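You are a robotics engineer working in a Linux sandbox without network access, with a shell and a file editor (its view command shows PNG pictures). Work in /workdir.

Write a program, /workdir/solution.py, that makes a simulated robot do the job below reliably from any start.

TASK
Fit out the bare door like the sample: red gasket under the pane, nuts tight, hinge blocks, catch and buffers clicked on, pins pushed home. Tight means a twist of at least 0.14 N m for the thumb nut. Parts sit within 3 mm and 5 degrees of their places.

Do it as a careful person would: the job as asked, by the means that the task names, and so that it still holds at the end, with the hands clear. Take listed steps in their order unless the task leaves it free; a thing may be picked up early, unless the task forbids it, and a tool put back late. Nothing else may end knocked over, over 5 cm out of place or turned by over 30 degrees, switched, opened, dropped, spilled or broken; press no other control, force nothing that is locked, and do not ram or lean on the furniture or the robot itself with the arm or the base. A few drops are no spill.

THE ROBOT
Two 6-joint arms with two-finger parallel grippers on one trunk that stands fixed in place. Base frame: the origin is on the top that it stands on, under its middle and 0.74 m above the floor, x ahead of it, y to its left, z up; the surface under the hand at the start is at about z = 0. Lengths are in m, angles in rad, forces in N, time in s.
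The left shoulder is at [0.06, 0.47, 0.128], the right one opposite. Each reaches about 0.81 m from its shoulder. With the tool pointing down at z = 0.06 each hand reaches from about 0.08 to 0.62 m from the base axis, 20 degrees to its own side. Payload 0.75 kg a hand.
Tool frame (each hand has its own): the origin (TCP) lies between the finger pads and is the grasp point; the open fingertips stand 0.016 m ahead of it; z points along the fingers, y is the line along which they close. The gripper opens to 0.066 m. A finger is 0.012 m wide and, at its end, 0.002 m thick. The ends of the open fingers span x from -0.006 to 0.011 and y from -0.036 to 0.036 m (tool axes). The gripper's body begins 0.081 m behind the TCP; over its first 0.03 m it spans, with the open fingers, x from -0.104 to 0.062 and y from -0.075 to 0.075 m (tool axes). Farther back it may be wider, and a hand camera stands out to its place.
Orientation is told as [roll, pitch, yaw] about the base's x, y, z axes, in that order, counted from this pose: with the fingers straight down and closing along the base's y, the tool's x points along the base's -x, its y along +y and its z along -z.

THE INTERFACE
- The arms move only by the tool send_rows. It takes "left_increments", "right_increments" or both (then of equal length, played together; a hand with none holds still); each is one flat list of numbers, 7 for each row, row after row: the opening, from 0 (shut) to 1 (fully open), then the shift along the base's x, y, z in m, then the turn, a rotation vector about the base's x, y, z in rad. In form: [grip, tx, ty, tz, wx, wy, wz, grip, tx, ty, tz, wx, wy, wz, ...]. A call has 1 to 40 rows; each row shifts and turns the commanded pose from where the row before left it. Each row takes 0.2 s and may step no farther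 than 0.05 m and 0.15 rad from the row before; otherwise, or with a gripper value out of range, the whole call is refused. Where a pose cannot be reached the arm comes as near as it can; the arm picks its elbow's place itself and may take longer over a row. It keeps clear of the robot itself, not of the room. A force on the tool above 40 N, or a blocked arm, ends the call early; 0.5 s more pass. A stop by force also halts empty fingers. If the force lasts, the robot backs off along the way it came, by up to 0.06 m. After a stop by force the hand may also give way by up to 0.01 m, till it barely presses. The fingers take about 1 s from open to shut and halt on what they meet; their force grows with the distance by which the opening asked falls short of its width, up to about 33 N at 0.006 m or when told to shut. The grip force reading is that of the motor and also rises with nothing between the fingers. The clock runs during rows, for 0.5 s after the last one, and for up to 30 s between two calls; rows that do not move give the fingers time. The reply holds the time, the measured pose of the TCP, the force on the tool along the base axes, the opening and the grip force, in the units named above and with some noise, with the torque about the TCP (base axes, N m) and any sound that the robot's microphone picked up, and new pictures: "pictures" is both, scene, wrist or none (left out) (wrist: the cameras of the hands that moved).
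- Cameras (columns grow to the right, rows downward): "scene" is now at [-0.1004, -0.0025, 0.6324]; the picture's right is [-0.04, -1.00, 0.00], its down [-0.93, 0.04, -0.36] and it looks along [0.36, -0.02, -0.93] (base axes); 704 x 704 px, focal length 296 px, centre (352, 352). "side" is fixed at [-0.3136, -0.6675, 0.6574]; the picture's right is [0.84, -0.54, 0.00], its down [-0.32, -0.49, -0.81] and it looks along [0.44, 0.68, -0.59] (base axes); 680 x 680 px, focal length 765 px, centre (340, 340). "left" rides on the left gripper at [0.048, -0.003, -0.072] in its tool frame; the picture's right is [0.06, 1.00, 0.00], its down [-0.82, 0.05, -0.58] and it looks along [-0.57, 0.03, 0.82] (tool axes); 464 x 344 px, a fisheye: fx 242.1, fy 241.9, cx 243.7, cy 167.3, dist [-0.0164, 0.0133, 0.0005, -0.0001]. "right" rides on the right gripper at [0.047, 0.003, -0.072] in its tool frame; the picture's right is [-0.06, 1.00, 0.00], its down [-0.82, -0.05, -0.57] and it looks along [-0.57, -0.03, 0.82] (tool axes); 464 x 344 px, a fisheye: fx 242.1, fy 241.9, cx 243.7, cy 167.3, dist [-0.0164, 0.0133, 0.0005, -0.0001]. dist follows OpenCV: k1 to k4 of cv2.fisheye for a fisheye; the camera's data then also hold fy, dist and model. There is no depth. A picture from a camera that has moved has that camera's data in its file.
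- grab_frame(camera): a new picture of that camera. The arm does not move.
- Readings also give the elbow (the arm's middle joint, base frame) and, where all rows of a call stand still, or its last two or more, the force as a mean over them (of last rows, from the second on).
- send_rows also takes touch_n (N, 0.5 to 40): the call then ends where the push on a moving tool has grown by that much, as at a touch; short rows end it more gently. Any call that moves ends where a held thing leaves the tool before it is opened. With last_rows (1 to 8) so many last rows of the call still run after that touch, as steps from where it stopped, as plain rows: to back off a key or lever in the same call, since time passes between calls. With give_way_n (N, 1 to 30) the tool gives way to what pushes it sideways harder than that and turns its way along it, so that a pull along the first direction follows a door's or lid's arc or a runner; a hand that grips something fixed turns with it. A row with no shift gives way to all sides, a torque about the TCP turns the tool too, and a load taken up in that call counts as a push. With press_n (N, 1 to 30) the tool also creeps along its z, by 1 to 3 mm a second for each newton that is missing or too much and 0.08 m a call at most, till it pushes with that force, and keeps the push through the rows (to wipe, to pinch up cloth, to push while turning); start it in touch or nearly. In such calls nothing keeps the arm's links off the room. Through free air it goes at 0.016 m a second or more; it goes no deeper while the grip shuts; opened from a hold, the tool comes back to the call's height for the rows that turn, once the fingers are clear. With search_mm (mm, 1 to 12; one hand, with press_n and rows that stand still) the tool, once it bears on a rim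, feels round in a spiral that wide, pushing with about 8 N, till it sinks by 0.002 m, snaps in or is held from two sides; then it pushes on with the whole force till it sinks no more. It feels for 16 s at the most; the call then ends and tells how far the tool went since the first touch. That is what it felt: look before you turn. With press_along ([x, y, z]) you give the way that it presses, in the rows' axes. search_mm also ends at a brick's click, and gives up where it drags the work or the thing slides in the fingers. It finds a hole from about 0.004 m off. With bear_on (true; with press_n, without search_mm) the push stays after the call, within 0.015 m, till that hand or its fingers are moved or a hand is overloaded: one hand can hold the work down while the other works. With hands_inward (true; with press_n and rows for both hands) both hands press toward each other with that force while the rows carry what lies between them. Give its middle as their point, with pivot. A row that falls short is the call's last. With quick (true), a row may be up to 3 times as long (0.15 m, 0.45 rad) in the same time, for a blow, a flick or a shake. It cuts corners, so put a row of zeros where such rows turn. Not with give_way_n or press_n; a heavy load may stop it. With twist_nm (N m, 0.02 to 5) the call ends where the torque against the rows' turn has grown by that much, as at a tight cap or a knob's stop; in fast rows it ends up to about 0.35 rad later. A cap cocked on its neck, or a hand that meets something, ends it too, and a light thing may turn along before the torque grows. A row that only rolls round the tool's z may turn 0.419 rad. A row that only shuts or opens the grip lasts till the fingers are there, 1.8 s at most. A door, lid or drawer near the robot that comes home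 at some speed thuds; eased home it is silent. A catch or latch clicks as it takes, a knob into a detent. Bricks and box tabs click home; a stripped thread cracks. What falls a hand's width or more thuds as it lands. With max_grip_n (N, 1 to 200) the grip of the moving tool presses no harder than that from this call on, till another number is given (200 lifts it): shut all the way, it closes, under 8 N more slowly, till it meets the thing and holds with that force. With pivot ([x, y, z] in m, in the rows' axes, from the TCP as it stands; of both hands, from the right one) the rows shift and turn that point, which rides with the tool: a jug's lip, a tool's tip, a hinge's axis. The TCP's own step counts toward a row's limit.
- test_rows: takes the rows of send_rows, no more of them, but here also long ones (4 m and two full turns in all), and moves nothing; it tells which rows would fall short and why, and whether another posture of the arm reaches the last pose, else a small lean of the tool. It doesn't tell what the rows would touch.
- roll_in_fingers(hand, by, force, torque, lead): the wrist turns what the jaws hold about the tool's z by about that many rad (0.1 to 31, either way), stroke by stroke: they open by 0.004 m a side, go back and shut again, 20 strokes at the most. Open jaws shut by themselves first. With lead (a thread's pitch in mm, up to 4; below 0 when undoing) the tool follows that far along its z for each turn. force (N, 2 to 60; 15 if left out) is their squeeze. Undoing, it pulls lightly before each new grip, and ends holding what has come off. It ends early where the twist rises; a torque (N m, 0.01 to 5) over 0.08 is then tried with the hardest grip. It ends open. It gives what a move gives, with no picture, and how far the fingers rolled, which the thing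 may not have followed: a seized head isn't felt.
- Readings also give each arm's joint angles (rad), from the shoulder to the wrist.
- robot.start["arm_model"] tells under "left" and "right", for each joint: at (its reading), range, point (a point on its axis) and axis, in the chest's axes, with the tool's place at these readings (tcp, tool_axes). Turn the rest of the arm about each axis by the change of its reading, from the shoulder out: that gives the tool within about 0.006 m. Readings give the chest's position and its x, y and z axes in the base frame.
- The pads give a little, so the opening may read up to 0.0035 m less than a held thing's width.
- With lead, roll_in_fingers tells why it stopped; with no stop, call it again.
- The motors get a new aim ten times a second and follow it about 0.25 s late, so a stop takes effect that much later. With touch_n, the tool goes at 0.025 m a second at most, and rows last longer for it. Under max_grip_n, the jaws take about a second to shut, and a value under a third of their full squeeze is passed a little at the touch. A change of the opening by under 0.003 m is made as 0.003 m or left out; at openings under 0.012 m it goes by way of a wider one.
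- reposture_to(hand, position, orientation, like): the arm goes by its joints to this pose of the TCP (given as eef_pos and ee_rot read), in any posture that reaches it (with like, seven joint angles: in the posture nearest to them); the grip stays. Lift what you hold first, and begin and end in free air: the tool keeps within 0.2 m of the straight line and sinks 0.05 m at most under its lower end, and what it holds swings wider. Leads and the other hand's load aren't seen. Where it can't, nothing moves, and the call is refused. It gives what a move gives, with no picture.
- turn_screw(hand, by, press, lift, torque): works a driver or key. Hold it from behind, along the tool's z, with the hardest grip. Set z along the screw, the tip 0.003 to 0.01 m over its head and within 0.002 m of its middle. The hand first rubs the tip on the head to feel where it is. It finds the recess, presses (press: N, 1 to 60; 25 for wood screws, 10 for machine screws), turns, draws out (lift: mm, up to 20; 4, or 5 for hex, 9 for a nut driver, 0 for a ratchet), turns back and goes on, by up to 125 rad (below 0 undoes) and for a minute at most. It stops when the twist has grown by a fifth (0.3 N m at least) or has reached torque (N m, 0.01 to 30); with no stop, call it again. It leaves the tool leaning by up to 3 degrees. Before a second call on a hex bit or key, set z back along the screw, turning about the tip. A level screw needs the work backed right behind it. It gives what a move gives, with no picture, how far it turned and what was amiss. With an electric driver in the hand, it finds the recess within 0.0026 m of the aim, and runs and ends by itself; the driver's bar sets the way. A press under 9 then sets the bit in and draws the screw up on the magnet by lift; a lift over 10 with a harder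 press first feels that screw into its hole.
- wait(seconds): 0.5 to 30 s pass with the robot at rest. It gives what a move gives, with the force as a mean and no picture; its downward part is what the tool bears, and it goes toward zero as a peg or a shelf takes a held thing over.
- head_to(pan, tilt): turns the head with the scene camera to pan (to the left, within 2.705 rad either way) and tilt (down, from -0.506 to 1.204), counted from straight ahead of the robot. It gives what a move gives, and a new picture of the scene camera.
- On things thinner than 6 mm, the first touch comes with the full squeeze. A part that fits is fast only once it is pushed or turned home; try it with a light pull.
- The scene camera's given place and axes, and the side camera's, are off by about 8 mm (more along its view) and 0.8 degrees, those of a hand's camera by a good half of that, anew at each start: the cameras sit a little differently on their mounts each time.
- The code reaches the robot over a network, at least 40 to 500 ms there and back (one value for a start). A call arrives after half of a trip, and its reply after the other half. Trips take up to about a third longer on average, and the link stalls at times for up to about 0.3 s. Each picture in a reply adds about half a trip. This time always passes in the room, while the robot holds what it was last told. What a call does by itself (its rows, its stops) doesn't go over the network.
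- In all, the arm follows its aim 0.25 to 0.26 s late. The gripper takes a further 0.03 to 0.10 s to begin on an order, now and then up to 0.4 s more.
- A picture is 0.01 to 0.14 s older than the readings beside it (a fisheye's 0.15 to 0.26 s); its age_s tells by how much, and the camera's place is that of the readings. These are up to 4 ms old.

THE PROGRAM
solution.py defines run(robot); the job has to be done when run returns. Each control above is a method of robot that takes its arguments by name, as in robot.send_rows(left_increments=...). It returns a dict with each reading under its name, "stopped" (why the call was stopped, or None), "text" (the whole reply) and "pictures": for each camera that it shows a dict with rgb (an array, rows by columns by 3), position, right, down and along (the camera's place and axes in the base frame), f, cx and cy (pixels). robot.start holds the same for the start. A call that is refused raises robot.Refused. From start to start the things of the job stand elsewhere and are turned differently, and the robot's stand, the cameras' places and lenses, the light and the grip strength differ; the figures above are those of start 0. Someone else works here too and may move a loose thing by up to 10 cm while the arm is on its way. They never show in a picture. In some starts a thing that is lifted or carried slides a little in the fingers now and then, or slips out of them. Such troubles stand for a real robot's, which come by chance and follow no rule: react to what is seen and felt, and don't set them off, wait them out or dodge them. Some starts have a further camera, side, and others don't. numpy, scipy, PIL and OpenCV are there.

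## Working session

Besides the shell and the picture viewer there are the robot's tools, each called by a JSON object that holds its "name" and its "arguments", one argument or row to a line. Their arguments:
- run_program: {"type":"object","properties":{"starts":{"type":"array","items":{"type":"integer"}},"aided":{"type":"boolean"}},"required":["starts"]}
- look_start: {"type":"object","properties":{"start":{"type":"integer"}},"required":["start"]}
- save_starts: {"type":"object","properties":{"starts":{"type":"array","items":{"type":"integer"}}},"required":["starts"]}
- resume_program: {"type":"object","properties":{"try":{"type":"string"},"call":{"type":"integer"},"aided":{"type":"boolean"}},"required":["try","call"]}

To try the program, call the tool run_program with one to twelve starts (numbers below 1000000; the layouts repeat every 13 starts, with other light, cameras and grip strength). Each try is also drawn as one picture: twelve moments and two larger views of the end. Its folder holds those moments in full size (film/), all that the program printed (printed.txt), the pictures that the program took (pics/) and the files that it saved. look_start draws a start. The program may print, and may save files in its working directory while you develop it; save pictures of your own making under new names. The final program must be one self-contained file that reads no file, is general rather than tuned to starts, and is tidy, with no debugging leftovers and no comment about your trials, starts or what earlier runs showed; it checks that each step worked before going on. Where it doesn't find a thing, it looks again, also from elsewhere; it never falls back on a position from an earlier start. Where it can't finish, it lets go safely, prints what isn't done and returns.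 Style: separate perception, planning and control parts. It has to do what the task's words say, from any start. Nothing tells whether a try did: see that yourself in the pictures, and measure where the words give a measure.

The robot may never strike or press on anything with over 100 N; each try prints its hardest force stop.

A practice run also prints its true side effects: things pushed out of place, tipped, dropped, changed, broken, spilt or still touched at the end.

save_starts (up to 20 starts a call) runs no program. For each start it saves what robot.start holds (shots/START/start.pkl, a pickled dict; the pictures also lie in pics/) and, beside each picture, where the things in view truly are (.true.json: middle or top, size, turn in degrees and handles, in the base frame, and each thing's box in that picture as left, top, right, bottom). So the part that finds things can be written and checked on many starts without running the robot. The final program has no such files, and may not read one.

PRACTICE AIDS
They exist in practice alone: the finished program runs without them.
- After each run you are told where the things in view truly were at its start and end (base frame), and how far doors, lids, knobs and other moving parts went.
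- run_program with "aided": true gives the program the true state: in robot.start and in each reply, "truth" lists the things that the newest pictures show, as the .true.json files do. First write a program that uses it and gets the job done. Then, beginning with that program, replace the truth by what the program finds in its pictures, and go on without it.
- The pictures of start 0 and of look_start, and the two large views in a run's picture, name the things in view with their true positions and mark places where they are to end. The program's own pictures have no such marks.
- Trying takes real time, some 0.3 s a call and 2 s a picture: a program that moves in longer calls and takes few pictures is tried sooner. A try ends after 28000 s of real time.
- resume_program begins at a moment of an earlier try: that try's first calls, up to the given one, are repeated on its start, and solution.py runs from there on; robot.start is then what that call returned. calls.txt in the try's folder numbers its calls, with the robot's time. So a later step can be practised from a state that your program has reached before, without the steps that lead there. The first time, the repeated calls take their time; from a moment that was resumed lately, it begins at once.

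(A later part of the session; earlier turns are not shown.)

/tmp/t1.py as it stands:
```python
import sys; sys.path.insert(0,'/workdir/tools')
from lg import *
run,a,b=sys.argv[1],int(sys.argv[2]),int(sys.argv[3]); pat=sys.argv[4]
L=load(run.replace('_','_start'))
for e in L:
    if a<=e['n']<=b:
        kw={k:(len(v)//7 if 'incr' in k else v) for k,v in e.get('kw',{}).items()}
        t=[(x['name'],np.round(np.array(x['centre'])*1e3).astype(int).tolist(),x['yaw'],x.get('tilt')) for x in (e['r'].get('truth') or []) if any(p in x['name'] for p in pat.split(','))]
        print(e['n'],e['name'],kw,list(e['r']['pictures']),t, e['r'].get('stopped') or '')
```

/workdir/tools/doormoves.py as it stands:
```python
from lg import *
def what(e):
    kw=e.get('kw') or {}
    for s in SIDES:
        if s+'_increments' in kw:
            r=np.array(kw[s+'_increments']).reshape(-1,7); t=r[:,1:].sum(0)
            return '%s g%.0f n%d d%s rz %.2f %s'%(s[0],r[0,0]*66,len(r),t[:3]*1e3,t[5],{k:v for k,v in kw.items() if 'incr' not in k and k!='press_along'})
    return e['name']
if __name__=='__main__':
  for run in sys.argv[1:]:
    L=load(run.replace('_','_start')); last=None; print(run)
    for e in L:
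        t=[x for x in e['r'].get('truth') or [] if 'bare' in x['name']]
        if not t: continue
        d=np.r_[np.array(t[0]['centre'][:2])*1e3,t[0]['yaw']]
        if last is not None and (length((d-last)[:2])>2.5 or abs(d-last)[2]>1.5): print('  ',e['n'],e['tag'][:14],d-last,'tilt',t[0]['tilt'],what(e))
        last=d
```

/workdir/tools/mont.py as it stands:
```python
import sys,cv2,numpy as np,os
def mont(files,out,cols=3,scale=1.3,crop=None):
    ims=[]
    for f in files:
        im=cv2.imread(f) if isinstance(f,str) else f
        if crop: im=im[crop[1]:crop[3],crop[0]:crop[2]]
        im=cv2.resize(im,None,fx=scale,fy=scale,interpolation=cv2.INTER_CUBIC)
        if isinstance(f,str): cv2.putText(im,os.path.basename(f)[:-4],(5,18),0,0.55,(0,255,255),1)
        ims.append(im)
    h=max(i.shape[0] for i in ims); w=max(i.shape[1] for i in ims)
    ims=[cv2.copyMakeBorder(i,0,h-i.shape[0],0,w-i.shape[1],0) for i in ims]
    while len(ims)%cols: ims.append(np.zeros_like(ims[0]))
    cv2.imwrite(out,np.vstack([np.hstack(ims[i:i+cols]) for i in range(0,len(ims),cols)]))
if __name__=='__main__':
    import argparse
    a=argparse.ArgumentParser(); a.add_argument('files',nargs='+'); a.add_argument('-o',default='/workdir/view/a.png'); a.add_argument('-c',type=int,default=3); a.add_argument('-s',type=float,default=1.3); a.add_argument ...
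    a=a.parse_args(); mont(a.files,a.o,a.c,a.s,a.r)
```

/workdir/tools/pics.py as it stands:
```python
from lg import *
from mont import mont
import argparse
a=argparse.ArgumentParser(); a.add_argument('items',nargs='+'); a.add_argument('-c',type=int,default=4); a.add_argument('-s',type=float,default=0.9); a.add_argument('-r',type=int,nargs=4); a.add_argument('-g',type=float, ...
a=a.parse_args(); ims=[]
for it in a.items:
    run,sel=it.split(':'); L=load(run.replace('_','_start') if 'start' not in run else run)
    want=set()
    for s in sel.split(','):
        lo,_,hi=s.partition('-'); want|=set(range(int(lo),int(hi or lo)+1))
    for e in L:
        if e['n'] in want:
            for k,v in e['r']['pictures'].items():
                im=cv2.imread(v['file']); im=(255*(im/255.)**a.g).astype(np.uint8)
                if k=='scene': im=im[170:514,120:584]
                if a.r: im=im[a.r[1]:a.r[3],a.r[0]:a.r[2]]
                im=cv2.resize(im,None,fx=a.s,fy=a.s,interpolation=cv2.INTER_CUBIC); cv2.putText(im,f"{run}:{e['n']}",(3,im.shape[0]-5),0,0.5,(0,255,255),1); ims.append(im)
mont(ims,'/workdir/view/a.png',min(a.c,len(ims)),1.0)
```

```bash
cd /workdir; grep -n "TAKE\|PLACE\|TROUBLE" runs/018_start46/notes.txt | sed -n 12,40p; awk 'NR>=215' runs/018_start46/notes.txt | grep -v "dip\|pin at" | cut -c1-200 | sed -n 1,90p
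```

```text
114:[170 289s] PLACE left hinge block at (-98, 52) mm on the door
126:[182 310s] TAKE right hinge block [ 129.5 -160.0    0.0]
132:[191 324s] PLACE right hinge block at (98, 52) mm on the door
144:[201 343s] TAKE right hinge pin [ 301.0 -219.3   14.0]
151:[210 362s] PLACE right hinge pin at (20, 0) mm on the door
160:[221 383s] TAKE left hinge pin [ 218.8   19.4   12.0]
166:[231 396s] PLACE left hinge pin at (-80, 52) mm on the door
188:[264 460s] TAKE right hinge pin [ 301.0 -219.3   14.0]
194:[273 478s] PLACE right hinge pin at (80, 52) mm on the door
372:[493 898s] TROUBLE it does not go home
407:[558 1050s] TROUBLE it does not go home
442:[625 1203s] TROUBLE it does not go home
455:[649 1256s] TROUBLE it is not in its block
456:[650 1257s] TAKE right hinge pin [241.7 -48.4  20.0]
458:[654 1263s] TROUBLE the hinge pin is not where it was seen
459:[656 1269s] TAKE right hinge pin [ 298.2 -220.9   14.0]
461:[660 1279s] TROUBLE the hinge pin is not where it was seen
462:[662 1286s] TAKE right hinge pin [ 298.1 -220.9   14.0]
464:[666 1297s] TROUBLE the hinge pin is not where it was seen
466:[693 1341s] TROUBLE no loose hinge pin is to be found
467:[720 1381s] TROUBLE no loose hinge pin is to be found
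468:[747 1421s] TROUBLE no loose hinge pin is to be found
[299 531s]   shove 8 gone -0.5 [-4.0 -0.3 -3.7] F [ 5.2 17.3 -0.2] helper [-2.6  0.4 21.7]
[300 534s]   shove 11 gone -0.3 [-4.9 -0.6 -3.8] F [ 6.0 20.9 -0.3] helper [-2.7 -0.2 20.7]
[301 536s]   shove 13 gone 0.1 [-6.0 -1.2 -3.8] F [ 6.0 22.2 -2.1] helper [-2.3 -1.2 19.2]
[302 539s]   shove 15 gone 0.3 [-7.3 -1.6 -3.4] F [ 3.9 21.8 -1.6] helper [-2.2 -2.0 19.2]
[304 542s]   door ok sur 1 share 0.70 9/25 25/25 3/3 [-2.4  1.1 -0.4  1.2  0.7 -2.0]
[304 542s]   held | NONE  | NONE  w 4.6
[304 542s]   pin short [-37.9  -7.7  -1.8] True
[306 545s]   door ok sur 3 share 0.82 6/18 64/66 0/1 [ 0.1 -0.1 -0.1  0.3  0.3  6.1]
[306 545s]   held | NONE  | NONE  w 4.6
[312 553s]   shove 8 gone 0.3 [-2.9 -0.8 -2.2] F [ 5.9 20.7 -1.7] helper [-1.8 -0.7 19.5]
[313 556s]   shove 11 gone 0.1 [-4.4 -0.9 -1.8] F [ 3.1 17.8 -2.0] helper [-1.9 -1.5 19.0]
[314 558s]   shove 13 gone 0.7 [-6.2 -1.8 -0.8] F [ 3.6 19.8 -1.7] helper [-3.6 -0.5 20.3]
[315 561s]   shove 15 gone 1.8 [-7.5 -3.2  1.7] F [ 2.5 22.7 -1.5] helper [-3.3 -1.3 20.4]
[317 564s]   door ok sur 0 share 0.78 14/26 26/26 7/8 [-0.7  0.8 -0.3  0.3  0.1  2.8]
[317 564s]   held | NONE  | NONE  w 4.6
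[317 564s]   pin short [-36.0  -7.8   1.2] True
[319 567s]   door ok sur 2 share 0.76 6/21 51/54 [-0.2 -0.1 -0.0  0.1  0.2  4.1]
[319 567s]   held | NONE  | NONE  w 4.6
[326 576s]   shove 8 gone 0.2 [-2.8 -0.7 -2.3] F [ 4.5 14.8 -3.5] helper [-4.0  2.3 20.8]
[327 579s]   shove 11 gone 0.8 [-3.2 -1.4 -1.6] F [ 5.3 17.8 -3.2] helper [-2.5 -1.1 20.9]
[328 581s]   shove 13 gone 1.2 [-3.7 -1.8 -1.1] F [ 6.6 21.8 -2.7] helper [-2.1 -2.7 19.1]
[329 584s]   shove 15 gone 2.2 [-4.7 -3.0  0.7] F [ 5.9 22.8 -2.4] helper [-1.6 -2.0 19.8]
[331 587s]   door ok sur 1 share 0.76 14/26 25/26 5/6 [-2.0  2.0 -0.2  0.5  0.4  8.1]
[331 587s]   held | NONE  | NONE  w 4.9
[331 587s]   pin short [-35.5  -6.6   1.5] True
[333 590s]   door ok sur 3 share 0.80 2/17 69/72 [ 0.1 -0.0 -0.1 -0.1  0.4  6.0]
[333 590s]   held | NONE  | NONE  w 4.6
[339 598s]   shove 8 gone 0.4 [-2.1 -0.8 -3.3] F [ 3.7 13.1 -1.3] helper [-3.5 -0.6 21.5]
[340 601s]   shove 11 gone 0.6 [-2.6 -1.0 -3.0] F [ 5.9 19.6 -1.8] helper [-2.9 -2.4 20.1]
[341 604s]   shove 13 gone 0.8 [-3.3 -1.3 -2.6] F [ 5.9 23.6 -2.6] helper [-2.7 -3.7 20.1]
[342 606s]   shove 15 gone 1.1 [-3.8 -1.8 -2.5] F [ 5.6 23.1 -2.0] helper [-2.5 -5.0 18.3]
[344 610s]   door ok sur 0 share 0.73 12/25 25/25 0/1 [ 0.6  1.3 -0.0 -0.1 -0.2  5.6]
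[344 610s]   held | NONE  | NONE  w 4.6
[344 610s]   pin short [-34.1  -6.0  -2.4] True
[346 612s]   door ok sur 1 share 0.85 5/17 73/75 [ 0.0 -0.2  0.0 -0.1  0.3  3.6]
[346 612s]   held | NONE  | NONE  w 4.6
[351 620s]   shove 8 gone 0.5 [-3.9 -1.0 -4.9] F [ 3.6 13.1 -1.1] helper [-2.2 -2.9 20.6]
[352 622s]   shove 11 gone 0.3 [-4.9 -1.1 -4.2] F [ 6.2 21.3 -3.0] helper [-1.4 -4.0 20.5]
[353 625s]   shove 13 gone 0.5 [-5.3 -1.3 -4.2] F [ 5.5 21.4 -2.8] helper [-1.0 -4.6 18.6]
[354 628s]   shove 15 gone 1.3 [-6.3 -2.2 -3.7] F [ 7.0 23.4 -3.9] helper [-1.4 -4.7 18.9]
[356 631s]   door ok sur 1 share 0.75 12/25 25/25 6/7 [-0.8  2.0 -0.3  0.8  0.1  4.7]
[356 631s]   held | NONE  | NONE  w 4.6
[356 631s]   pin short [-33.7  -7.4  -0.5] True
[358 634s]   door ok sur 3 share 0.85 5/17 71/72 [-0.6 -0.3  0.0 -0.2  0.6  5.9]
[358 634s]   held | NONE  | NONE  w 4.6
[364 642s]   shove 8 gone 0.3 [-1.7 -0.5 -3.2] F [ 2.9 14.1 -3.4] helper [-0.6 -3.2 20.3]
[365 645s]   shove 11 gone 0.6 [-2.2 -0.9 -2.8] F [ 5.8 21.5 -3.6] helper [-0.8 -4.5 20.1]
[366 647s]   shove 13 gone 0.8 [-2.6 -1.2 -2.6] F [ 6.0 20.7 -2.9] helper [-0.7 -5.5 18.6]
[367 650s]   shove 15 gone 1.7 [-4.1 -2.3 -1.3] F [ 6.1 23.6 -3.2] helper [-1.3 -4.2 19.8]
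[369 653s]   door ok sur 1 share 0.79 16/27 25/25 3/4 [-0.9  2.1 -0.3 -0.0  0.0  5.1]
[369 653s]   held | NONE  | NONE  w 4.9
[369 653s]   pin short [-33.7  -5.4  -0.2] True
[371 656s]   door ok sur 4 share 0.86 6/18 68/68 [-0.2  0.0 -0.1 -0.3  0.2  6.7]
[371 656s]   held | NONE  | NONE  w 4.9
[377 665s]   shove 8 gone 0.2 [-1.2 -0.3 -2.1] F [ 3.0 12.2 -2.2] helper [-4.0 -1.7 19.4]
[378 667s]   shove 11 gone 0.4 [-1.6 -0.6 -1.9] F [ 5.9 21.2 -1.6] helper [-1.8 -4.4 21.0]
[379 670s]   shove 13 gone 0.5 [-1.9 -0.8 -1.8] F [ 6.6 20.7 -3.6] helper [-1.8 -3.9 20.5]
[380 672s]   shove 15 gone 0.7 [-2.4 -1.0 -1.2] F [ 4.2 18.3 -3.9] helper [-0.6 -5.3 19.3]
[382 676s]   door ok sur 0 share 0.71 13/25 26/32 5/5 [-0.2  1.1 -0.2 -0.4 -0.1  3.8]
[382 676s]   held | NONE  | NONE  w 4.9
[382 676s]   pin short [-33.3  -4.5   0.6] True
[384 679s]   door ok sur 2 share 0.83 8/21 57/57 [-0.5 -0.1 -0.0 -0.4  0.2  3.5]
[384 679s]   held | NONE  | NONE  w 4.9
[390 687s]   shove 8 gone 0.4 [-2.1 -0.7 -3.2] F [ 5.8 18.7 -0.3] helper [-2.4 -2.8 22.1]
[391 690s]   shove 11 gone 0.5 [-2.5 -0.8 -3.0] F [ 5.2 19.1 -2.2] helper [-1.6 -4.0 21.7]
[392 692s]   shove 13 gone 0.7 [-2.8 -1.1 -2.7] F [ 5.6 19.4 -3.1] helper [-0.2 -3.1 20.7]
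[393 695s]   shove 15 gone 0.9 [-3.8 -1.3 -2.1] F [ 6.8 23.7 -2.5] helper [-1.4 -5.8 19.3]
[395 698s]   door ok sur 0 share 0.67 14/25 23/30 [ 1.1  1.6 -0.1 -0.3 -0.3  4.0]
[395 698s]   held | NONE  | NONE  w 4.9
[395 698s]   pin short [-32.1  -3.5  -2.1] True
[397 701s]   door ok sur 4 share 0.85 6/17 70/72 [-0.8 -0.3  0.1 -0.4  0.3  6.6]
[397 701s]   held | NONE  | NONE  w 4.6
[403 709s]   shove 8 gone 0.6 [-1.5 -0.8 -3.2] F [ 4.2 13.8 -2.6] helper [-0.7 -4.8 19.8]
[404 712s]   shove 11 gone 0.8 [-2.1 -1.0 -2.7] F [ 6.4 20.8 -3.2] helper [-3.4 -2.3 20.1]
[405 714s]   shove 13 gone 0.9 [-2.6 -1.2 -2.6] F [ 7.0 21.5 -2.9] helper [-1.4 -5.4 22.2]
[406 717s]   shove 15 gone 1.4 [-3.3 -1.8 -2.1] F [ 5.6 20.3 -4.5] helper [-1.5 -6.2 19.8]
[408 720s]   door ok sur 1 share 0.79 14/26 25/25 5/5 [ 0.0  1.6 -0.4  0.7 -0.0  0.4]
[408 720s]   held | NONE  | NONE  w 4.9
[408 720s]   pin short [-31.7  -7.3   0.2] True
[410 723s]   door ok sur 5 share 0.83 8/20 60/62 [-0.7 -0.2  0.0 -0.4  0.5  7.4]
[410 723s]   held | NONE  | NONE  w 4.9
[415 730s]   shove 8 gone 0.8 [-1.2 -0.9 -4.3] F [ 4.8 16.9 -2.5] helper [-1.0 -5.3 19.7]
[416 733s]   shove 11 gone 0.9 [-1.6 -1.1 -4.1] F [ 5.1 18.5 -2.1] helper [-2.7 -4.6 22.0]
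[417 736s]   shove 13 gone 1.2 [-2.1 -1.4 -3.9] F [ 5.9 20.7 -3.4] helper [-2.2 -5.4 21.7]
[418 738s]   shove 15 gone 1.8 [-2.8 -2.1 -2.9] F [ 6.6 25.2 -4.4] helper [-2.4 -7.9 20.2]
[420 742s]   door ok sur 0 share 0.76 8/23 46/48 [ 0.1  1.2 -0.0 -0.2 -0.2 10.0]
[420 742s]   held | NONE  | NONE  w 4.9
[420 742s]   pin short [-31.2  -1.7  -3.6] True
[422 744s]   door ok sur 0 share 0.86 4/17 76/76 [ 0.0 -0.1  0.0  0.0  0.0  0.4]
[422 744s]   held | NONE  | NONE  w 4.9
```

```bash
cd /workdir; ./py tools/doormoves.py 018_46
```

```text
018_46
   293 place hinge pi [ 3.0 -1.0  1.0] tilt 0 r g0 n7 d[  4.1  27.2 -12.3] rz -0.01 {}
   504 place hinge pi [-2.0 -2.0 -2.0] tilt 0 r g0 n10 d[ 0.0  0.0  0.0] rz 0.00 {'press_n': 13}
   569 place hinge pi [-1.0 -3.0 -1.0] tilt 0 r g0 n10 d[ 0.0  0.0  0.0] rz 0.00 {'press_n': 13}
   637 place hinge pi [-1.0 -3.0 -1.0] tilt 0 r g0 n10 d[ 0.0  0.0  0.0] rz 0.00 {'press_n': 13}
```

```bash
cd /workdir; sed -n 188,216p runs/018_start46/notes.txt | cut -c1-220; ./py /tmp/t1.py 018_46 272 305 "hinge pin,hinge block,bare" | cut -c1-330; ./py tools/pics.py 018_46:273,275,276,280,281,282,283,284,285,286,287,288,289,290,291,292,293,294,304,306 -s 0.9 -c 4
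```

```text
[264 460s] TAKE right hinge pin [ 301.0 -219.3   14.0]
[266 468s]   locate hinge pin wood sur 1 share 0.94 13/18 0/1 1/4 1/3 17/17 2/2 10/10 3/3 51/51 1/1 13/13 2/2 51/51 [ -0.1  -0.7   0.0   0.0   0.0 -89.7]
[267 468s]   grasp turn 0 lean 0.0 crowd 0.03 1
[268 472s]   locate hinge pin wood sur 0 share 0.89 14/19 0/3 0/3 13/19 4/4 6/6 4/4 49/49 0/1 13/14 1/1 49/49 [-0.4  0.1  0.0  0.0  0.0  5.2]
[271 476s]   gripped w 4.6 miss [ 1.3  1.0  0.8  4.7 -3.5  5.4] F [ 0.0  0.2  0.9]
[272 478s]   held | sur 2 share 0.97 [ -1.1   0.1   0.6  -0.0 -17.0  -3.2] | sur 1 share 0.96 [   0.8    0.1    2.4   -0.0 -128.1   -5.5] w 4.6
[273 478s] PLACE right hinge pin at (80, 52) mm on the door
[275 482s]   door ok sur 1 share 0.89 9/20 48/50 46/46 [-0.2  0.0 -0.2  1.1  1.7  3.5]
[275 482s]   held | NONE  | NONE  w 4.6
[276 484s]   door ok sur 0 share 0.75 0/19 56/56 [ 0.0  0.1  0.0 -0.1  0.1 -0.3]
[276 484s]   held | NONE  | NONE  w 4.6
[279 495s]   door ok sur 3 share 0.90 4/9 48/48 115/124 5/10 [-0.3  1.2 -0.1 -2.9 -1.2 -1.6]
[281 500s]   helper miss [-1.5  5.3 -0.9 28.3 16.9  0.9] F [-7.4 10.1 19.3] joints [ 0.9 -0.1  2.5  1.4  0.3 -2.5]
[282 501s]   door ok sur 1 share 0.71 0/20 52/53 [-0.0  0.1  0.0 -0.1 -0.2  0.5]
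[282 501s]   held | NONE  | NONE  w 4.6
[284 504s]   pin at -2.0 [-0.7 -0.6 -2.7 -1.9  5.0  4.0] F [ 2.8  6.8  0.5]
[285 505s]   pin at -1.0 [-0.4 -0.5 -1.2  0.0  4.8 -2.9] F [ 4.2  8.9 -3.3]
[286 506s]   pin at 4.0 [ 0.8 -1.9  0.1 -0.1 -7.1  4.4] F [ 1.6  9.2 -4.3]
[287 509s]   shove 8 gone 3.1 [-2.5 -3.8  2.4] F [ 5.4 15.1 -6.0] helper [-5.4  7.2 19.7]
[288 511s]   shove 11 gone 9.5 [ -3.5 -10.6   2.9] F [ 3.5 18.2 -6.2] helper [-6.4  7.8 20.4]
[289 514s]   shove 13 gone 11.6 [ -5.7 -13.3   3.4] F [ 2.6 19.7 -7.0] helper [-5.7  5.0 21.4]
[290 517s]   shove 15 gone 12.9 [ -7.2 -14.9   3.6] F [ 4.7 24.8 -7.5] helper [-4.7  1.3 20.2]
[292 520s]   door REJECTED NONE [ 0.0  0.0  0.0  0.0  0.0  0.0]
[292 520s]   held | NONE  | NONE  w 4.6
[292 520s]   pin short [-24.1 -13.0   5.4] False
[294 524s]   door ok sur 11 share 0.88 3/14 78/78 [-8.0  6.0  0.5  0.0  1.9 52.4]
[294 524s]   held | NONE  | NONE  w 4.6
[296 526s]   pin at -2.0 [-1.3 -0.3 -0.1 -0.0 11.2  0.1] F [ 2.2  6.7 -1.3]
[297 527s]   pin at -1.0 [-0.5 -0.7  0.3 -2.1  8.2  0.2] F [ 2.6  3.7 -2.3]
272 send_rows {'right_increments': 6, 'pictures': 'wrist'} ['right'] [('bare housing door', [214, 55, 16], -77.0, 0), ('hinge pin', [243, 163, 26], 13.0, 90), ('hinge pin', [323, -219, 80], 10.0, 90), ('hinge block', [243, 162, 18], -77.0, 0), ('hinge block', [287, -28, 18], -77.0, 0)] 
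273 test_rows {'right_increments': 12} [] [('bare housing door', [214, 55, 16], -77.0, 0), ('hinge pin', [243, 163, 26], 13.0, 90), ('hinge pin', [323, -219, 80], 10.0, 90), ('hinge block', [243, 162, 18], -77.0, 0), ('hinge block', [287, -28, 18], -77.0, 0)] 
274 test_rows {'right_increments': 12} [] [('bare housing door', [214, 55, 16], -77.0, 0), ('hinge pin', [243, 163, 26], 13.0, 90), ('hinge pin', [323, -219, 80], 10.0, 90), ('hinge block', [243, 162, 18], -77.0, 0), ('hinge block', [287, -28, 18], -77.0, 0)] 
275 send_rows {'right_increments': 18, 'pictures': 'wrist'} ['right'] [('bare housing door', [214, 55, 16], -77.0, 0), ('hinge pin', [243, 163, 26], 13.0, 90), ('hinge pin', [277, 10, 74], 11.0, 90), ('hinge block', [243, 162, 18], -77.0, 0), ('hinge block', [287, -28, 18], -77.0, 0)] 
276 send_rows {'right_increments': 6, 'pictures': 'wrist'} ['right'] [('bare housing door', [214, 55, 16], -77.0, 0), ('hinge pin', [243, 163, 26], 13.0, 90), ('hinge pin', [279, 13, 31], 3.0, 89), ('hinge block', [243, 162, 18], -77.0, 0), ('hinge block', [287, -28, 18], -77.0, 0)] 
277 test_rows {'left_increments': 23} [] [('bare housing door', [214, 55, 16], -77.0, 0), ('hinge pin', [243, 163, 26], 13.0, 90), ('hinge pin', [279, 13, 31], 4.0, 89), ('hinge block', [243, 162, 18], -77.0, 0), ('hinge block', [287, -28, 18], -77.0, 0)] 
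278 send_rows {'left_increments': 40} [] [('bare housing door', [214, 55, 16], -77.0, 0), ('hinge pin', [243, 163, 26], 13.0, 90), ('hinge pin', [278, 12, 29], 5.0, 89), ('hinge block', [243, 162, 18], -77.0, 0), ('hinge block', [287, -28, 18], -77.0, 0)] 
279 send_rows {'left_increments': 5, 'pictures': 'wrist'} ['left'] [('bare housing door', [214, 55, 16], -77.0, 0), ('hinge pin', [243, 163, 26], 13.0, 90), ('hinge pin', [278, 12, 28], 6.0, 89), ('hinge block', [243, 162, 18], -77.0, 0), ('hinge block', [287, -28, 18], -77.0, 0)] 
280 send_rows {'left_increments': 6} [] [('bare housing door', [214, 55, 16], -77.0, 0), ('hinge pin', [243, 163, 26], 13.0, 90), ('hinge pin', [278, 12, 28], 6.0, 89), ('hinge block', [243, 162, 18], -77.0, 0), ('hinge block', [287, -28, 18], -77.0, 0)] 
281 send_rows {'left_increments': 12, 'press_n': 18, 'press_along': [-0.0, -0.0, -1.0], 'bear_on': True} [] [('bare housing door', [214, 55, 16], -77.0, 0), ('hinge pin', [243, 163, 26], 14.0, 90), ('hinge pin', [277, 12, 28], 7.0, 89), ('hinge block', [243, 162, 18], -77.0, 0), ('hinge block', [287, -29, 18], -77.0, 0)] 
282 send_rows {'right_increments': 3, 'pictures': 'wrist'} ['right'] [('bare housing door', [214, 55, 16], -77.0, 0), ('hinge pin', [243, 163, 26], 14.0, 90), ('hinge pin', [277, 12, 27], 7.0, 89), ('hinge block', [243, 162, 18], -77.0, 0), ('hinge block', [287, -29, 18], -77.0, 0)] 
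283 send_rows {'right_increments': 2} [] [('bare housing door', [214, 55, 16], -77.0, 0), ('hinge pin', [243, 163, 26], 14.0, 90), ('hinge pin', [279, 11, 30], -5.0, 88), ('hinge block', [243, 162, 18], -77.0, 0), ('hinge block', [287, -29, 18], -77.0, 0)] 
284 send_rows {'right_increments': 3} [] [('bare housing door', [214, 55, 16], -77.0, 0), ('hinge pin', [243, 163, 26], 14.0, 90), ('hinge pin', [278, 6, 26], 4.0, 89), ('hinge block', [243, 162, 18], -77.0, 0), ('hinge block', [287, -29, 18], -77.0, 0)] 
285 send_rows {'right_increments': 2} [] [('bare housing door', [214, 55, 16], -77.0, 0), ('hinge pin', [243, 163, 26], 13.0, 90), ('hinge pin', [278, 6, 27], 3.0, 89), ('hinge block', [243, 162, 18], -77.0, 0), ('hinge block', [287, -29, 18], -77.0, 0)] 
286 send_rows {'right_increments': 3} [] [('bare housing door', [214, 54, 16], -78.0, 0), ('hinge pin', [243, 162, 26], 13.0, 90), ('hinge pin', [277, 5, 28], -8.0, 87), ('hinge block', [244, 161, 18], -77.0, 0), ('hinge block', [286, -30, 18], -78.0, 0)] 
287 send_rows {'right_increments': 10, 'press_n': 8, 'press_along': [0.23130219849125716, -0.9728819522291032, 0.0]} [] [('bare housing door', [213, 53, 16], -79.0, 0), ('hinge pin', [244, 160, 26], 12.0, 90), ('hinge pin', [274, 1, 30], -33.0, 83), ('hinge block', [245, 159, 18], -79.0, 0), ('hinge block', [283, -33, 18], -79.0
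288 send_rows {'right_increments': 10, 'press_n': 11, 'press_along': [0.23130219849125716, -0.9728819522291032, 0.0]} [] [('bare housing door', [211, 52, 16], -80.0, 0), ('hinge pin', [245, 158, 26], 11.0, 90), ('hinge pin', [274, -6, 30], -38.0, 80), ('hinge block', [245, 157, 18], -80.0, 0), ('hinge block', [280, -35, 18], -80
289 send_rows {'right_increments': 10, 'press_n': 13, 'press_along': [0.23130219849125716, -0.9728819522291032, 0.0]} [] [('bare housing door', [210, 51, 16], -81.0, 0), ('hinge pin', [245, 157, 26], 10.0, 90), ('hinge pin', [272, -8, 30], -37.0, 80), ('hinge block', [246, 156, 18], -80.0, 0), ('hinge block', [278, -38, 18], -81
290 send_rows {'right_increments': 10, 'press_n': 15, 'press_along': [0.23130219849125716, -0.9728819522291032, 0.0]} [] [('bare housing door', [210, 50, 16], -81.0, 0), ('hinge pin', [246, 155, 26], 9.0, 90), ('hinge pin', [270, -10, 30], -34.0, 80), ('hinge block', [246, 154, 18], -81.0, 0), ('hinge block', [276, -39, 18], -81
291 send_rows {'right_increments': 8, 'press_n': 1, 'press_along': [0.23130219849125716, -0.9728819522291032, 0.0]} [] [('bare housing door', [209, 49, 17], -81.0, 1), ('hinge pin', [246, 155, 26], 5.0, 89), ('hinge pin', [269, -10, 32], -30.0, 81), ('hinge block', [246, 154, 19], -81.0, 1), ('hinge block', [276, -40, 21], -81.0
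292 send_rows {'right_increments': 3, 'pictures': 'wrist'} ['right'] [('bare housing door', [209, 49, 17], -81.0, 1), ('hinge pin', [246, 155, 26], 5.0, 89), ('hinge pin', [270, -10, 32], -30.0, 81), ('hinge block', [246, 154, 19], -81.0, 1), ('hinge block', [276, -40, 21], -81.0, 1)] 
293 send_rows {'right_increments': 7} [] [('bare housing door', [212, 48, 16], -80.0, 0), ('hinge pin', [246, 155, 26], 10.0, 90), ('hinge pin', [291, 5, 28], -33.0, 82), ('hinge block', [246, 154, 18], -80.0, 0), ('hinge block', [281, -39, 18], -80.0, 0)] 
294 send_rows {'right_increments': 3, 'pictures': 'wrist'} ['right'] [('bare housing door', [212, 48, 16], -80.0, 0), ('hinge pin', [246, 155, 26], 10.0, 90), ('hinge pin', [291, 5, 28], -33.0, 82), ('hinge block', [246, 154, 18], -80.0, 0), ('hinge block', [281, -39, 18], -80.0, 0)] 
295 send_rows {'right_increments': 3} [] [('bare housing door', [212, 48, 16], -80.0, 0), ('hinge pin', [246, 155, 26], 10.0, 90), ('hinge pin', [274, 2, 26], -41.0, 80), ('hinge block', [246, 154, 18], -80.0, 0), ('hinge block', [281, -39, 18], -80.0, 0)] 
296 send_rows {'right_increments': 3} [] [('bare housing door', [212, 48, 16], -80.0, 0), ('hinge pin', [246, 155, 26], 10.0, 90), ('hinge pin', [273, 0, 27], -38.0, 81), ('hinge block', [246, 154, 18], -80.0, 0), ('hinge block', [281, -39, 18], -80.0, 0)] 
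297 send_rows {'right_increments': 2} [] [('bare housing door', [212, 48, 16], -80.0, 0), ('hinge pin', [246, 155, 26], 10.0, 90), ('hinge pin', [273, -1, 27], -38.0, 81), ('hinge block', [246, 154, 18], -80.0, 0), ('hinge block', [281, -39, 18], -80.0, 0)] 
298 send_rows {'right_increments': 3} [] [('bare housing door', [212, 48, 16], -80.0, 0), ('hinge pin', [246, 155, 26], 10.0, 90), ('hinge pin', [274, -3, 27], -35.0, 82), ('hinge block', [246, 154, 18], -80.0, 0), ('hinge block', [281, -39, 18], -80.0, 0)] 
299 send_rows {'right_increments': 10, 'press_n': 8, 'press_along': [0.1803715307441774, -0.9835985516952546, 0.0]} [] [('bare housing door', [212, 48, 16], -80.0, 0), ('hinge pin', [246, 155, 26], 10.0, 90), ('hinge pin', [270, -4, 23], -38.0, 81), ('hinge block', [246, 154, 18], -80.0, 0), ('hinge block', [281, -39, 18], -80.0
300 send_rows {'right_increments': 10, 'press_n': 11, 'press_along': [0.1803715307441774, -0.9835985516952546, 0.0]} [] [('bare housing door', [212, 48, 16], -80.0, 0), ('hinge pin', [246, 154, 26], 10.0, 90), ('hinge pin', [269, -4, 23], -38.0, 81), ('hinge block', [246, 153, 18], -80.0, 0), ('hinge block', [281, -40, 18], -80.
301 send_rows {'right_increments': 10, 'press_n': 13, 'press_along': [0.1803715307441774, -0.9835985516952546, 0.0]} [] [('bare housing door', [212, 48, 16], -80.0, 0), ('hinge pin', [246, 154, 26], 10.0, 90), ('hinge pin', [268, -5, 23], -39.0, 80), ('hinge block', [246, 153, 18], -80.0, 0), ('hinge block', [280, -40, 18], -80.
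302 send_rows {'right_increments': 10, 'press_n': 15, 'press_along': [0.1803715307441774, -0.9835985516952546, 0.0]} [] [('bare housing door', [212, 48, 16], -80.0, 0), ('hinge pin', [246, 154, 26], 10.0, 90), ('hinge pin', [267, -5, 23], -39.0, 80), ('hinge block', [246, 153, 18], -80.0, 0), ('hinge block', [280, -40, 18], -80.
303 send_rows {'right_increments': 8, 'press_n': 1, 'press_along': [0.1803715307441774, -0.9835985516952546, 0.0]} [] [('bare housing door', [212, 48, 16], -80.0, 0), ('hinge pin', [246, 154, 26], 10.0, 90), ('hinge pin', [266, -5, 25], -46.0, 77), ('hinge block', [247, 153, 18], -80.0, 0), ('hinge block', [280, -40, 18], -80.0,
304 send_rows {'right_increments': 3, 'pictures': 'wrist'} ['right'] [('bare housing door', [212, 48, 16], -80.0, 0), ('hinge pin', [246, 154, 26], 10.0, 90), ('hinge pin', [266, -5, 25], -46.0, 77), ('hinge block', [247, 153, 18], -80.0, 0), ('hinge block', [280, -40, 18], -80.0, 0)] 
305 send_rows {'right_increments': 3} [] [('bare housing door', [212, 48, 16], -80.0, 0), ('hinge pin', [246, 154, 26], 10.0, 90), ('hinge pin', [276, -4, 30], -45.0, 77), ('hinge block', [247, 153, 18], -80.0, 0), ('hinge block', [280, -40, 18], -80.0, 0)] 
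```

View /workdir/view/a.png

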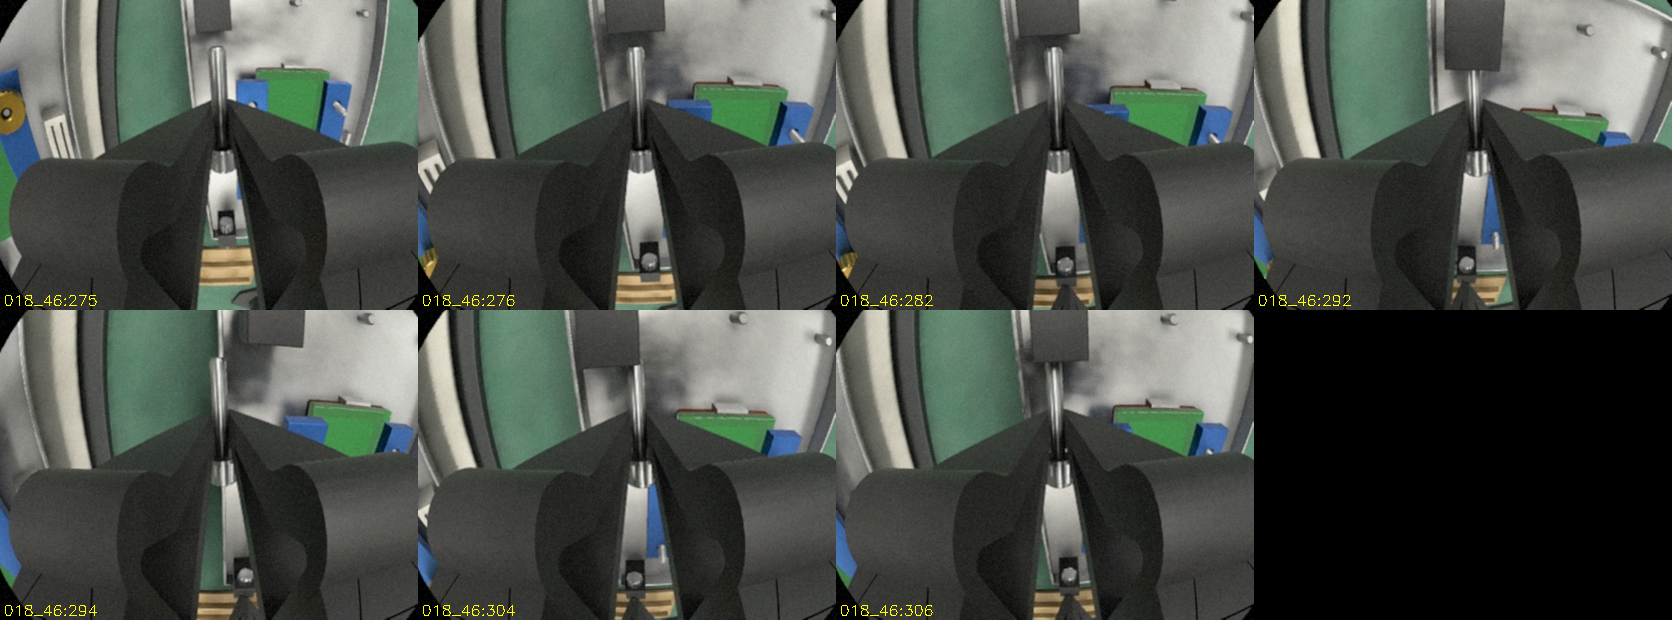

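```bash
cd /workdir; for r in 26 42 44 47 48 50; do echo == $r; grep "shove\|pin short\|SEATED short\|pin at 4" runs/018_start$r/notes.txt | cut -c1-120 | sed -e 's/helper.*//'; done
```

```text
== 26
[221 381s]   pin at 4.0 [  2.3   0.4  -0.0   2.9 -11.3  -1.6] F [-1.4  0.0 -1.6]
[222 383s]   shove 8 gone 7.4 [ 0.8  7.3 -3.0] F [  4.0 -15.2  -1.1] 
[223 386s]   shove 11 gone 9.6 [-1.3  9.8 -2.8] F [  4.0 -16.7  -1.4] 
[224 388s]   shove 13 gone 11.6 [-3.3 12.1 -2.4] F [  5.0 -20.4  -1.0] 
[225 391s]   shove 15 gone 16.0 [-4.7 16.7 -1.5] F [  3.9 -21.9  -1.7] 
[227 394s]   pin short [-22.4   1.7  -1.5] True
[233 403s]   shove 9 gone 24.9 [ -3.1  25.2 -10.1] F [ 2.8 -9.4 -0.1] 
[234 406s]   shove 13 gone 31.1 [-5.1 31.5 -8.2] F [  3.7 -17.4  -4.7] 
[243 425s]   SEATED shortfall -0.5
[266 482s]   pin at 4.0 [-1.3 -0.1  0.3 -1.5  0.4 -0.3] F [ 1.0  5.0 -0.7]
[267 484s]   shove 8 gone 0.5 [-0.9 -0.4 -1.0] F [ 5.0 15.1 -1.3] 
[268 487s]   shove 11 gone 0.6 [-1.2 -0.5 -1.0] F [ 5.5 16.7 -1.1] 
[269 490s]   shove 13 gone 1.8 [-1.8 -1.7 -1.5] F [ 5.7 18.4 -0.7] 
[270 492s]   shove 15 gone 2.9 [-3.5 -2.7 -1.9] F [ 5.4 19.5 -1.3] 
[272 496s]   pin short [-37.5  -1.7  -1.4] True
[278 502s]   pin at 4.0 [ 0.4 -0.8 -0.5 -4.5  1.9 -3.2] F [ 1.7  5.0 -6.3]
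[279 505s]   shove 8 gone 0.5 [-0.5 -0.5  4.5] F [ 4.8 17.0 -4.8] 
[280 508s]   shove 11 gone 0.7 [-0.6 -0.6  5.3] F [ 3.1 14.2 -5.3] 
[281 510s]   shove 13 gone 0.8 [-1.6 -0.7  7.4] F [ 4.5 18.0 -3.8] 
[282 513s]   shove 15 gone 1.9 [-2.5 -1.7  9.5] F [ 4.1 20.6 -2.8] 
[284 516s]   pin short [-37.4  -1.8  10.5] True
[290 524s]   pin at 4.0 [ 2.4 -0.1  0.1 -8.9 -5.1 -7.0] F [-0.8  1.5  0.2]
[291 526s]   shove 8 gone 18.4 [ -2.7 -18.3  -2.7] F [ 1.8  7.8  1.4] 
[293 530s]   pin short [-17.7   0.6  -2.9] True
[299 538s]   shove 9 gone 25.4 [ -4.3 -25.1  -6.5] F [ 3.5  8.0 -0.6] 
[300 541s]   shove 13 gone 26.0 [ -5.4 -25.6  -5.5] F [ 4.7 17.6 -4.5] 
[309 560s]   SEATED shortfall 0.0
== 42
[246 421s]   pin at 4.0 [ 1.9  0.5  0.2  2.9 -4.2 -0.0] F [ 2.9 -6.4 -5.6]
[247 423s]   shove 8 gone 6.9 [ 0.8  6.8  2.4] F [ 2.2 -6.5 -3.3] 
[248 426s]   shove 11 gone 10.2 [-2.0 10.7  2.8] F [  2.3 -16.1  -5.6] 
[249 428s]   shove 13 gone 12.0 [-3.6 12.8  3.1] F [  1.9 -18.3  -7.9] 
[250 431s]   shove 15 gone 18.2 [-3.1 19.0  5.2] F [  1.4 -18.1  -5.6] 
[252 434s]   pin short [-22.9   1.0   5.4] True
[258 443s]   shove 9 gone 0.8 [-2.1  1.1 -1.8] F [  2.1 -12.9   0.4] 
[259 446s]   shove 13 gone 1.7 [-4.4  2.3  0.7] F [  1.1 -16.4   0.0] 
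[268 466s]   SEATED shortfall 26.5
[277 489s]   shove 12 gone 33.7 [ 1.7 33.8 -4.0] F [ 2.9 -9.7 -3.1] 
[278 491s]   shove 15 gone 37.8 [-2.5 38.5 -0.4] F [  0.9 -17.2  -3.5] 
[287 512s]   SEATED shortfall -0.5
[333 588s]   pin at 4.0 [ 1.0 -0.3 -0.3 -0.7 -7.4 -1.2] F [ 1.9  6.5 -1.0]
[334 590s]   shove 8 gone 6.8 [-0.8 -6.7 -3.7] F [ 3.4 11.5 -3.4] 
[335 593s]   shove 11 gone 12.4 [ -2.1 -12.3  -2.2] F [ 4.8 18.2 -1.0] 
[336 596s]   shove 13 gone 21.2 [ -3.5 -21.0  -0.8] F [ 4.6 21.8 -1.0] 
[338 599s]   pin short [-16.3   0.1  -2.0] True
[344 609s]   shove 9 gone 21.8 [ -4.4 -21.4  -8.1] F [  3.3  11.0   1.3] 
[345 611s]   shove 13 gone 23.9 [ -6.0 -23.3  -7.1] F [ 5.6 20.6 -3.7] 
[354 629s]   SEATED shortfall 0.0
== 44
[201 377s]   pin at 4.0 [  4.7  -0.1  -0.1   6.4 -18.4   2.4] F [-1.9  2.5 -0.2]
[202 380s]   shove 8 gone 17.4 [ 3.6 17.0 -0.5] F [ 3.2 -8.5  1.7] 
[204 383s]   pin short [-16.5  -0.5  -1.4] True
[210 393s]   shove 9 gone 24.1 [-1.0 24.8 -9.6] F [  2.4 -11.8  -1.5] 
[211 396s]   shove 13 gone 27.4 [-4.8 29.1 -8.1] F [  2.4 -19.6  -5.0] 
[220 416s]   SEATED shortfall 0.0
[245 480s]   pin at 4.0 [-0.6 -0.3  0.1  7.1 -4.9 -0.1] F [ 1.3  1.9 -1.5]
[246 483s]   shove 8 gone 0.2 [-0.6 -0.2  0.1] F [ 3.6 14.5 -1.1] 
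[247 485s]   shove 11 gone 0.4 [-0.9 -0.2  0.0] F [ 4.0 14.4 -0.6] 
[248 488s]   shove 13 gone 1.4 [-1.7 -1.1  0.3] F [ 5.7 19.5 -1.2] 
[249 491s]   shove 15 gone 2.5 [-3.2 -1.9  0.5] F [ 5.2 20.6 -1.9] 
[251 495s]   pin short [-39.0  -1.3  -0.0] True
[257 503s]   pin at 4.0 [-0.8 -0.8  0.7  3.4  5.0 -0.9] F [ 1.0  5.5 -3.5]
[258 506s]   shove 8 gone 0.1 [-0.2 -0.0  0.3] F [ 4.5 17.5 -3.0] 
[259 508s]   shove 11 gone 0.3 [-0.3 -0.3  0.7] F [ 3.1 12.2 -2.7] 
[260 511s]   shove 13 gone 0.5 [-0.6 -0.4  1.0] F [ 5.7 17.6 -4.7] 
[261 514s]   shove 15 gone 1.5 [-1.6 -1.2  1.6] F [ 4.5 21.5 -3.8] 
[263 517s]   pin short [-38.4  -1.5   2.9] True
[269 525s]   pin at 4.0 [  3.5  -0.5  -1.3   4.2 -14.1   4.6] F [-0.6 -1.1  1.3]
[270 528s]   shove 8 gone 16.7 [ -3.5 -16.4  -0.7] F [ 2.3  7.5  2.3] 
[272 532s]   pin short [-17.8   0.4  -2.8] True
[278 541s]   shove 9 gone 24.2 [ -7.3 -23.2  -4.5] F [ 3.8 15.4 -4.1] 
[279 544s]   shove 13 gone 24.3 [ -7.7 -23.2  -3.9] F [ 5.5 18.9 -5.4] 
[288 565s]   SEATED shortfall -0.5
== 47
[256 423s]   pin at 4.0 [  0.9   0.5   0.2  -4.8 -15.0  -5.0] F [-1.0  0.4 -3.0]
[257 426s]   shove 8 gone 20.5 [10.7 17.4 -1.6] F [  2.5 -10.4  -0.7] 
[259 429s]   pin short [-16.6   0.0  -1.8] True
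[265 438s]   shove 9 gone 22.2 [ 8.1 21.1 -7.0] F [ 1.2 -8.2  0.3] 
[266 441s]   shove 13 gone 26.8 [ 5.8 28.0 -5.5] F [ -0.5 -17.2  -1.5] 
[275 460s]   SEATED shortfall 1.0
[299 519s]   pin at 4.0 [  2.5  -0.0  -1.4  -0.1 -11.2   5.3] F [ 0.9  0.4 -1.1]
[300 522s]   shove 8 gone 18.4 [ -9.0 -16.0  -0.6] F [ 2.3  7.3  4.1] 
[302 525s]   pin short [-17.0   0.1  -2.5] True
[308 534s]   shove 9 gone 24.7 [-10.4 -22.6  -7.4] F [ 3.9  9.7 -0.6] 
[309 536s]   shove 13 gone 26.2 [-10.4 -24.2  -6.3] F [ 7.9 18.6 -5.0] 
[318 556s]   SEATED shortfall 0.0
== 48
[232 409s]   pin at 4.0 [ 2.0  0.3 -1.5  1.8 -4.7  0.4] F [ 1.3 -2.2  0.3]
[233 411s]   shove 8 gone 7.5 [-0.6  7.5 -1.0] F [  7.0 -13.4  -1.7] 
[234 414s]   shove 11 gone 10.1 [-2.2  9.8 -0.7] F [  6.8 -15.6  -2.9] 
[235 417s]   shove 13 gone 14.6 [-4.0 14.2  0.4] F [  6.1 -14.1  -3.2] 
[236 419s]   shove 15 gone 22.6 [-6.0 21.9  1.2] F [  5.9 -19.0  -2.8] 
[238 423s]   pin short [-16.7   0.8  -1.1] True
[244 432s]   shove 9 gone 22.7 [-6.2 22.0 -4.9] F [  3.2 -10.2  -2.1] 
[245 435s]   shove 13 gone 22.9 [-7.0 22.1 -3.7] F [  7.6 -19.2  -6.1] 
[254 454s]   SEATED shortfall -0.5
[278 511s]   pin at 4.0 [ 0.1 -0.1  0.1  8.0  1.7  0.9] F [-0.5  1.7 -3.5]
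[279 514s]   shove 8 gone 19.0 [  3.1 -18.8  -2.5] F [ 5.6 16.7 -3.1] 
[281 517s]   pin short [-19.4  -0.2  -2.0] True
[287 527s]   shove 9 gone 25.3 [ -1.4 -25.9  -8.0] F [ 2.8  8.0  0.6] 
[288 530s]   shove 13 gone 27.3 [ -4.9 -28.6  -6.6] F [ 3.0 19.8 -4.3] 
[298 554s]   SEATED shortfall -0.5
== 50
[262 521s]   pin at 4.0 [  1.9   0.4  -1.0   1.6 -20.9   4.4] F [-0.9  4.0  0.2]
[263 524s]   shove 8 gone 15.7 [-4.4 15.0 -0.2] F [ 2.6 -6.2  2.1] 
[265 528s]   pin short [-20.1  -0.4  -2.1] True
[271 538s]   shove 9 gone 27.8 [-9.5 26.2 -4.8] F [ 2.1 -8.7  0.1] 
[272 541s]   shove 13 gone 29.7 [-10.6  27.8  -3.5] F [  7.1 -17.4  -6.5] 
[282 567s]   SEATED shortfall -1.0
[305 634s]   pin at 4.0 [ 0.6 -1.0 -1.2 -2.5 -0.7  0.4] F [ 2.4 11.9 -4.0]
[306 637s]   shove 8 gone 3.1 [-2.3 -4.1  0.6] F [ 3.1 14.3 -6.8] 
[307 640s]   shove 11 gone 18.4 [ -0.9 -19.6   0.0] F [ 1.5 18.3 -8.8] 
[309 644s]   pin short [-24.2  -1.2  -1.0] True
[315 654s]   shove 9 gone 30.9 [  1.7 -31.6  -8.7] F [ 0.5  9.2 -0.4] 
[316 657s]   shove 13 gone 32.8 [ -1.0 -34.3  -7.1] F [ 1.9 17.8 -3.9] 
[325 682s]   SEATED shortfall 0.0
```

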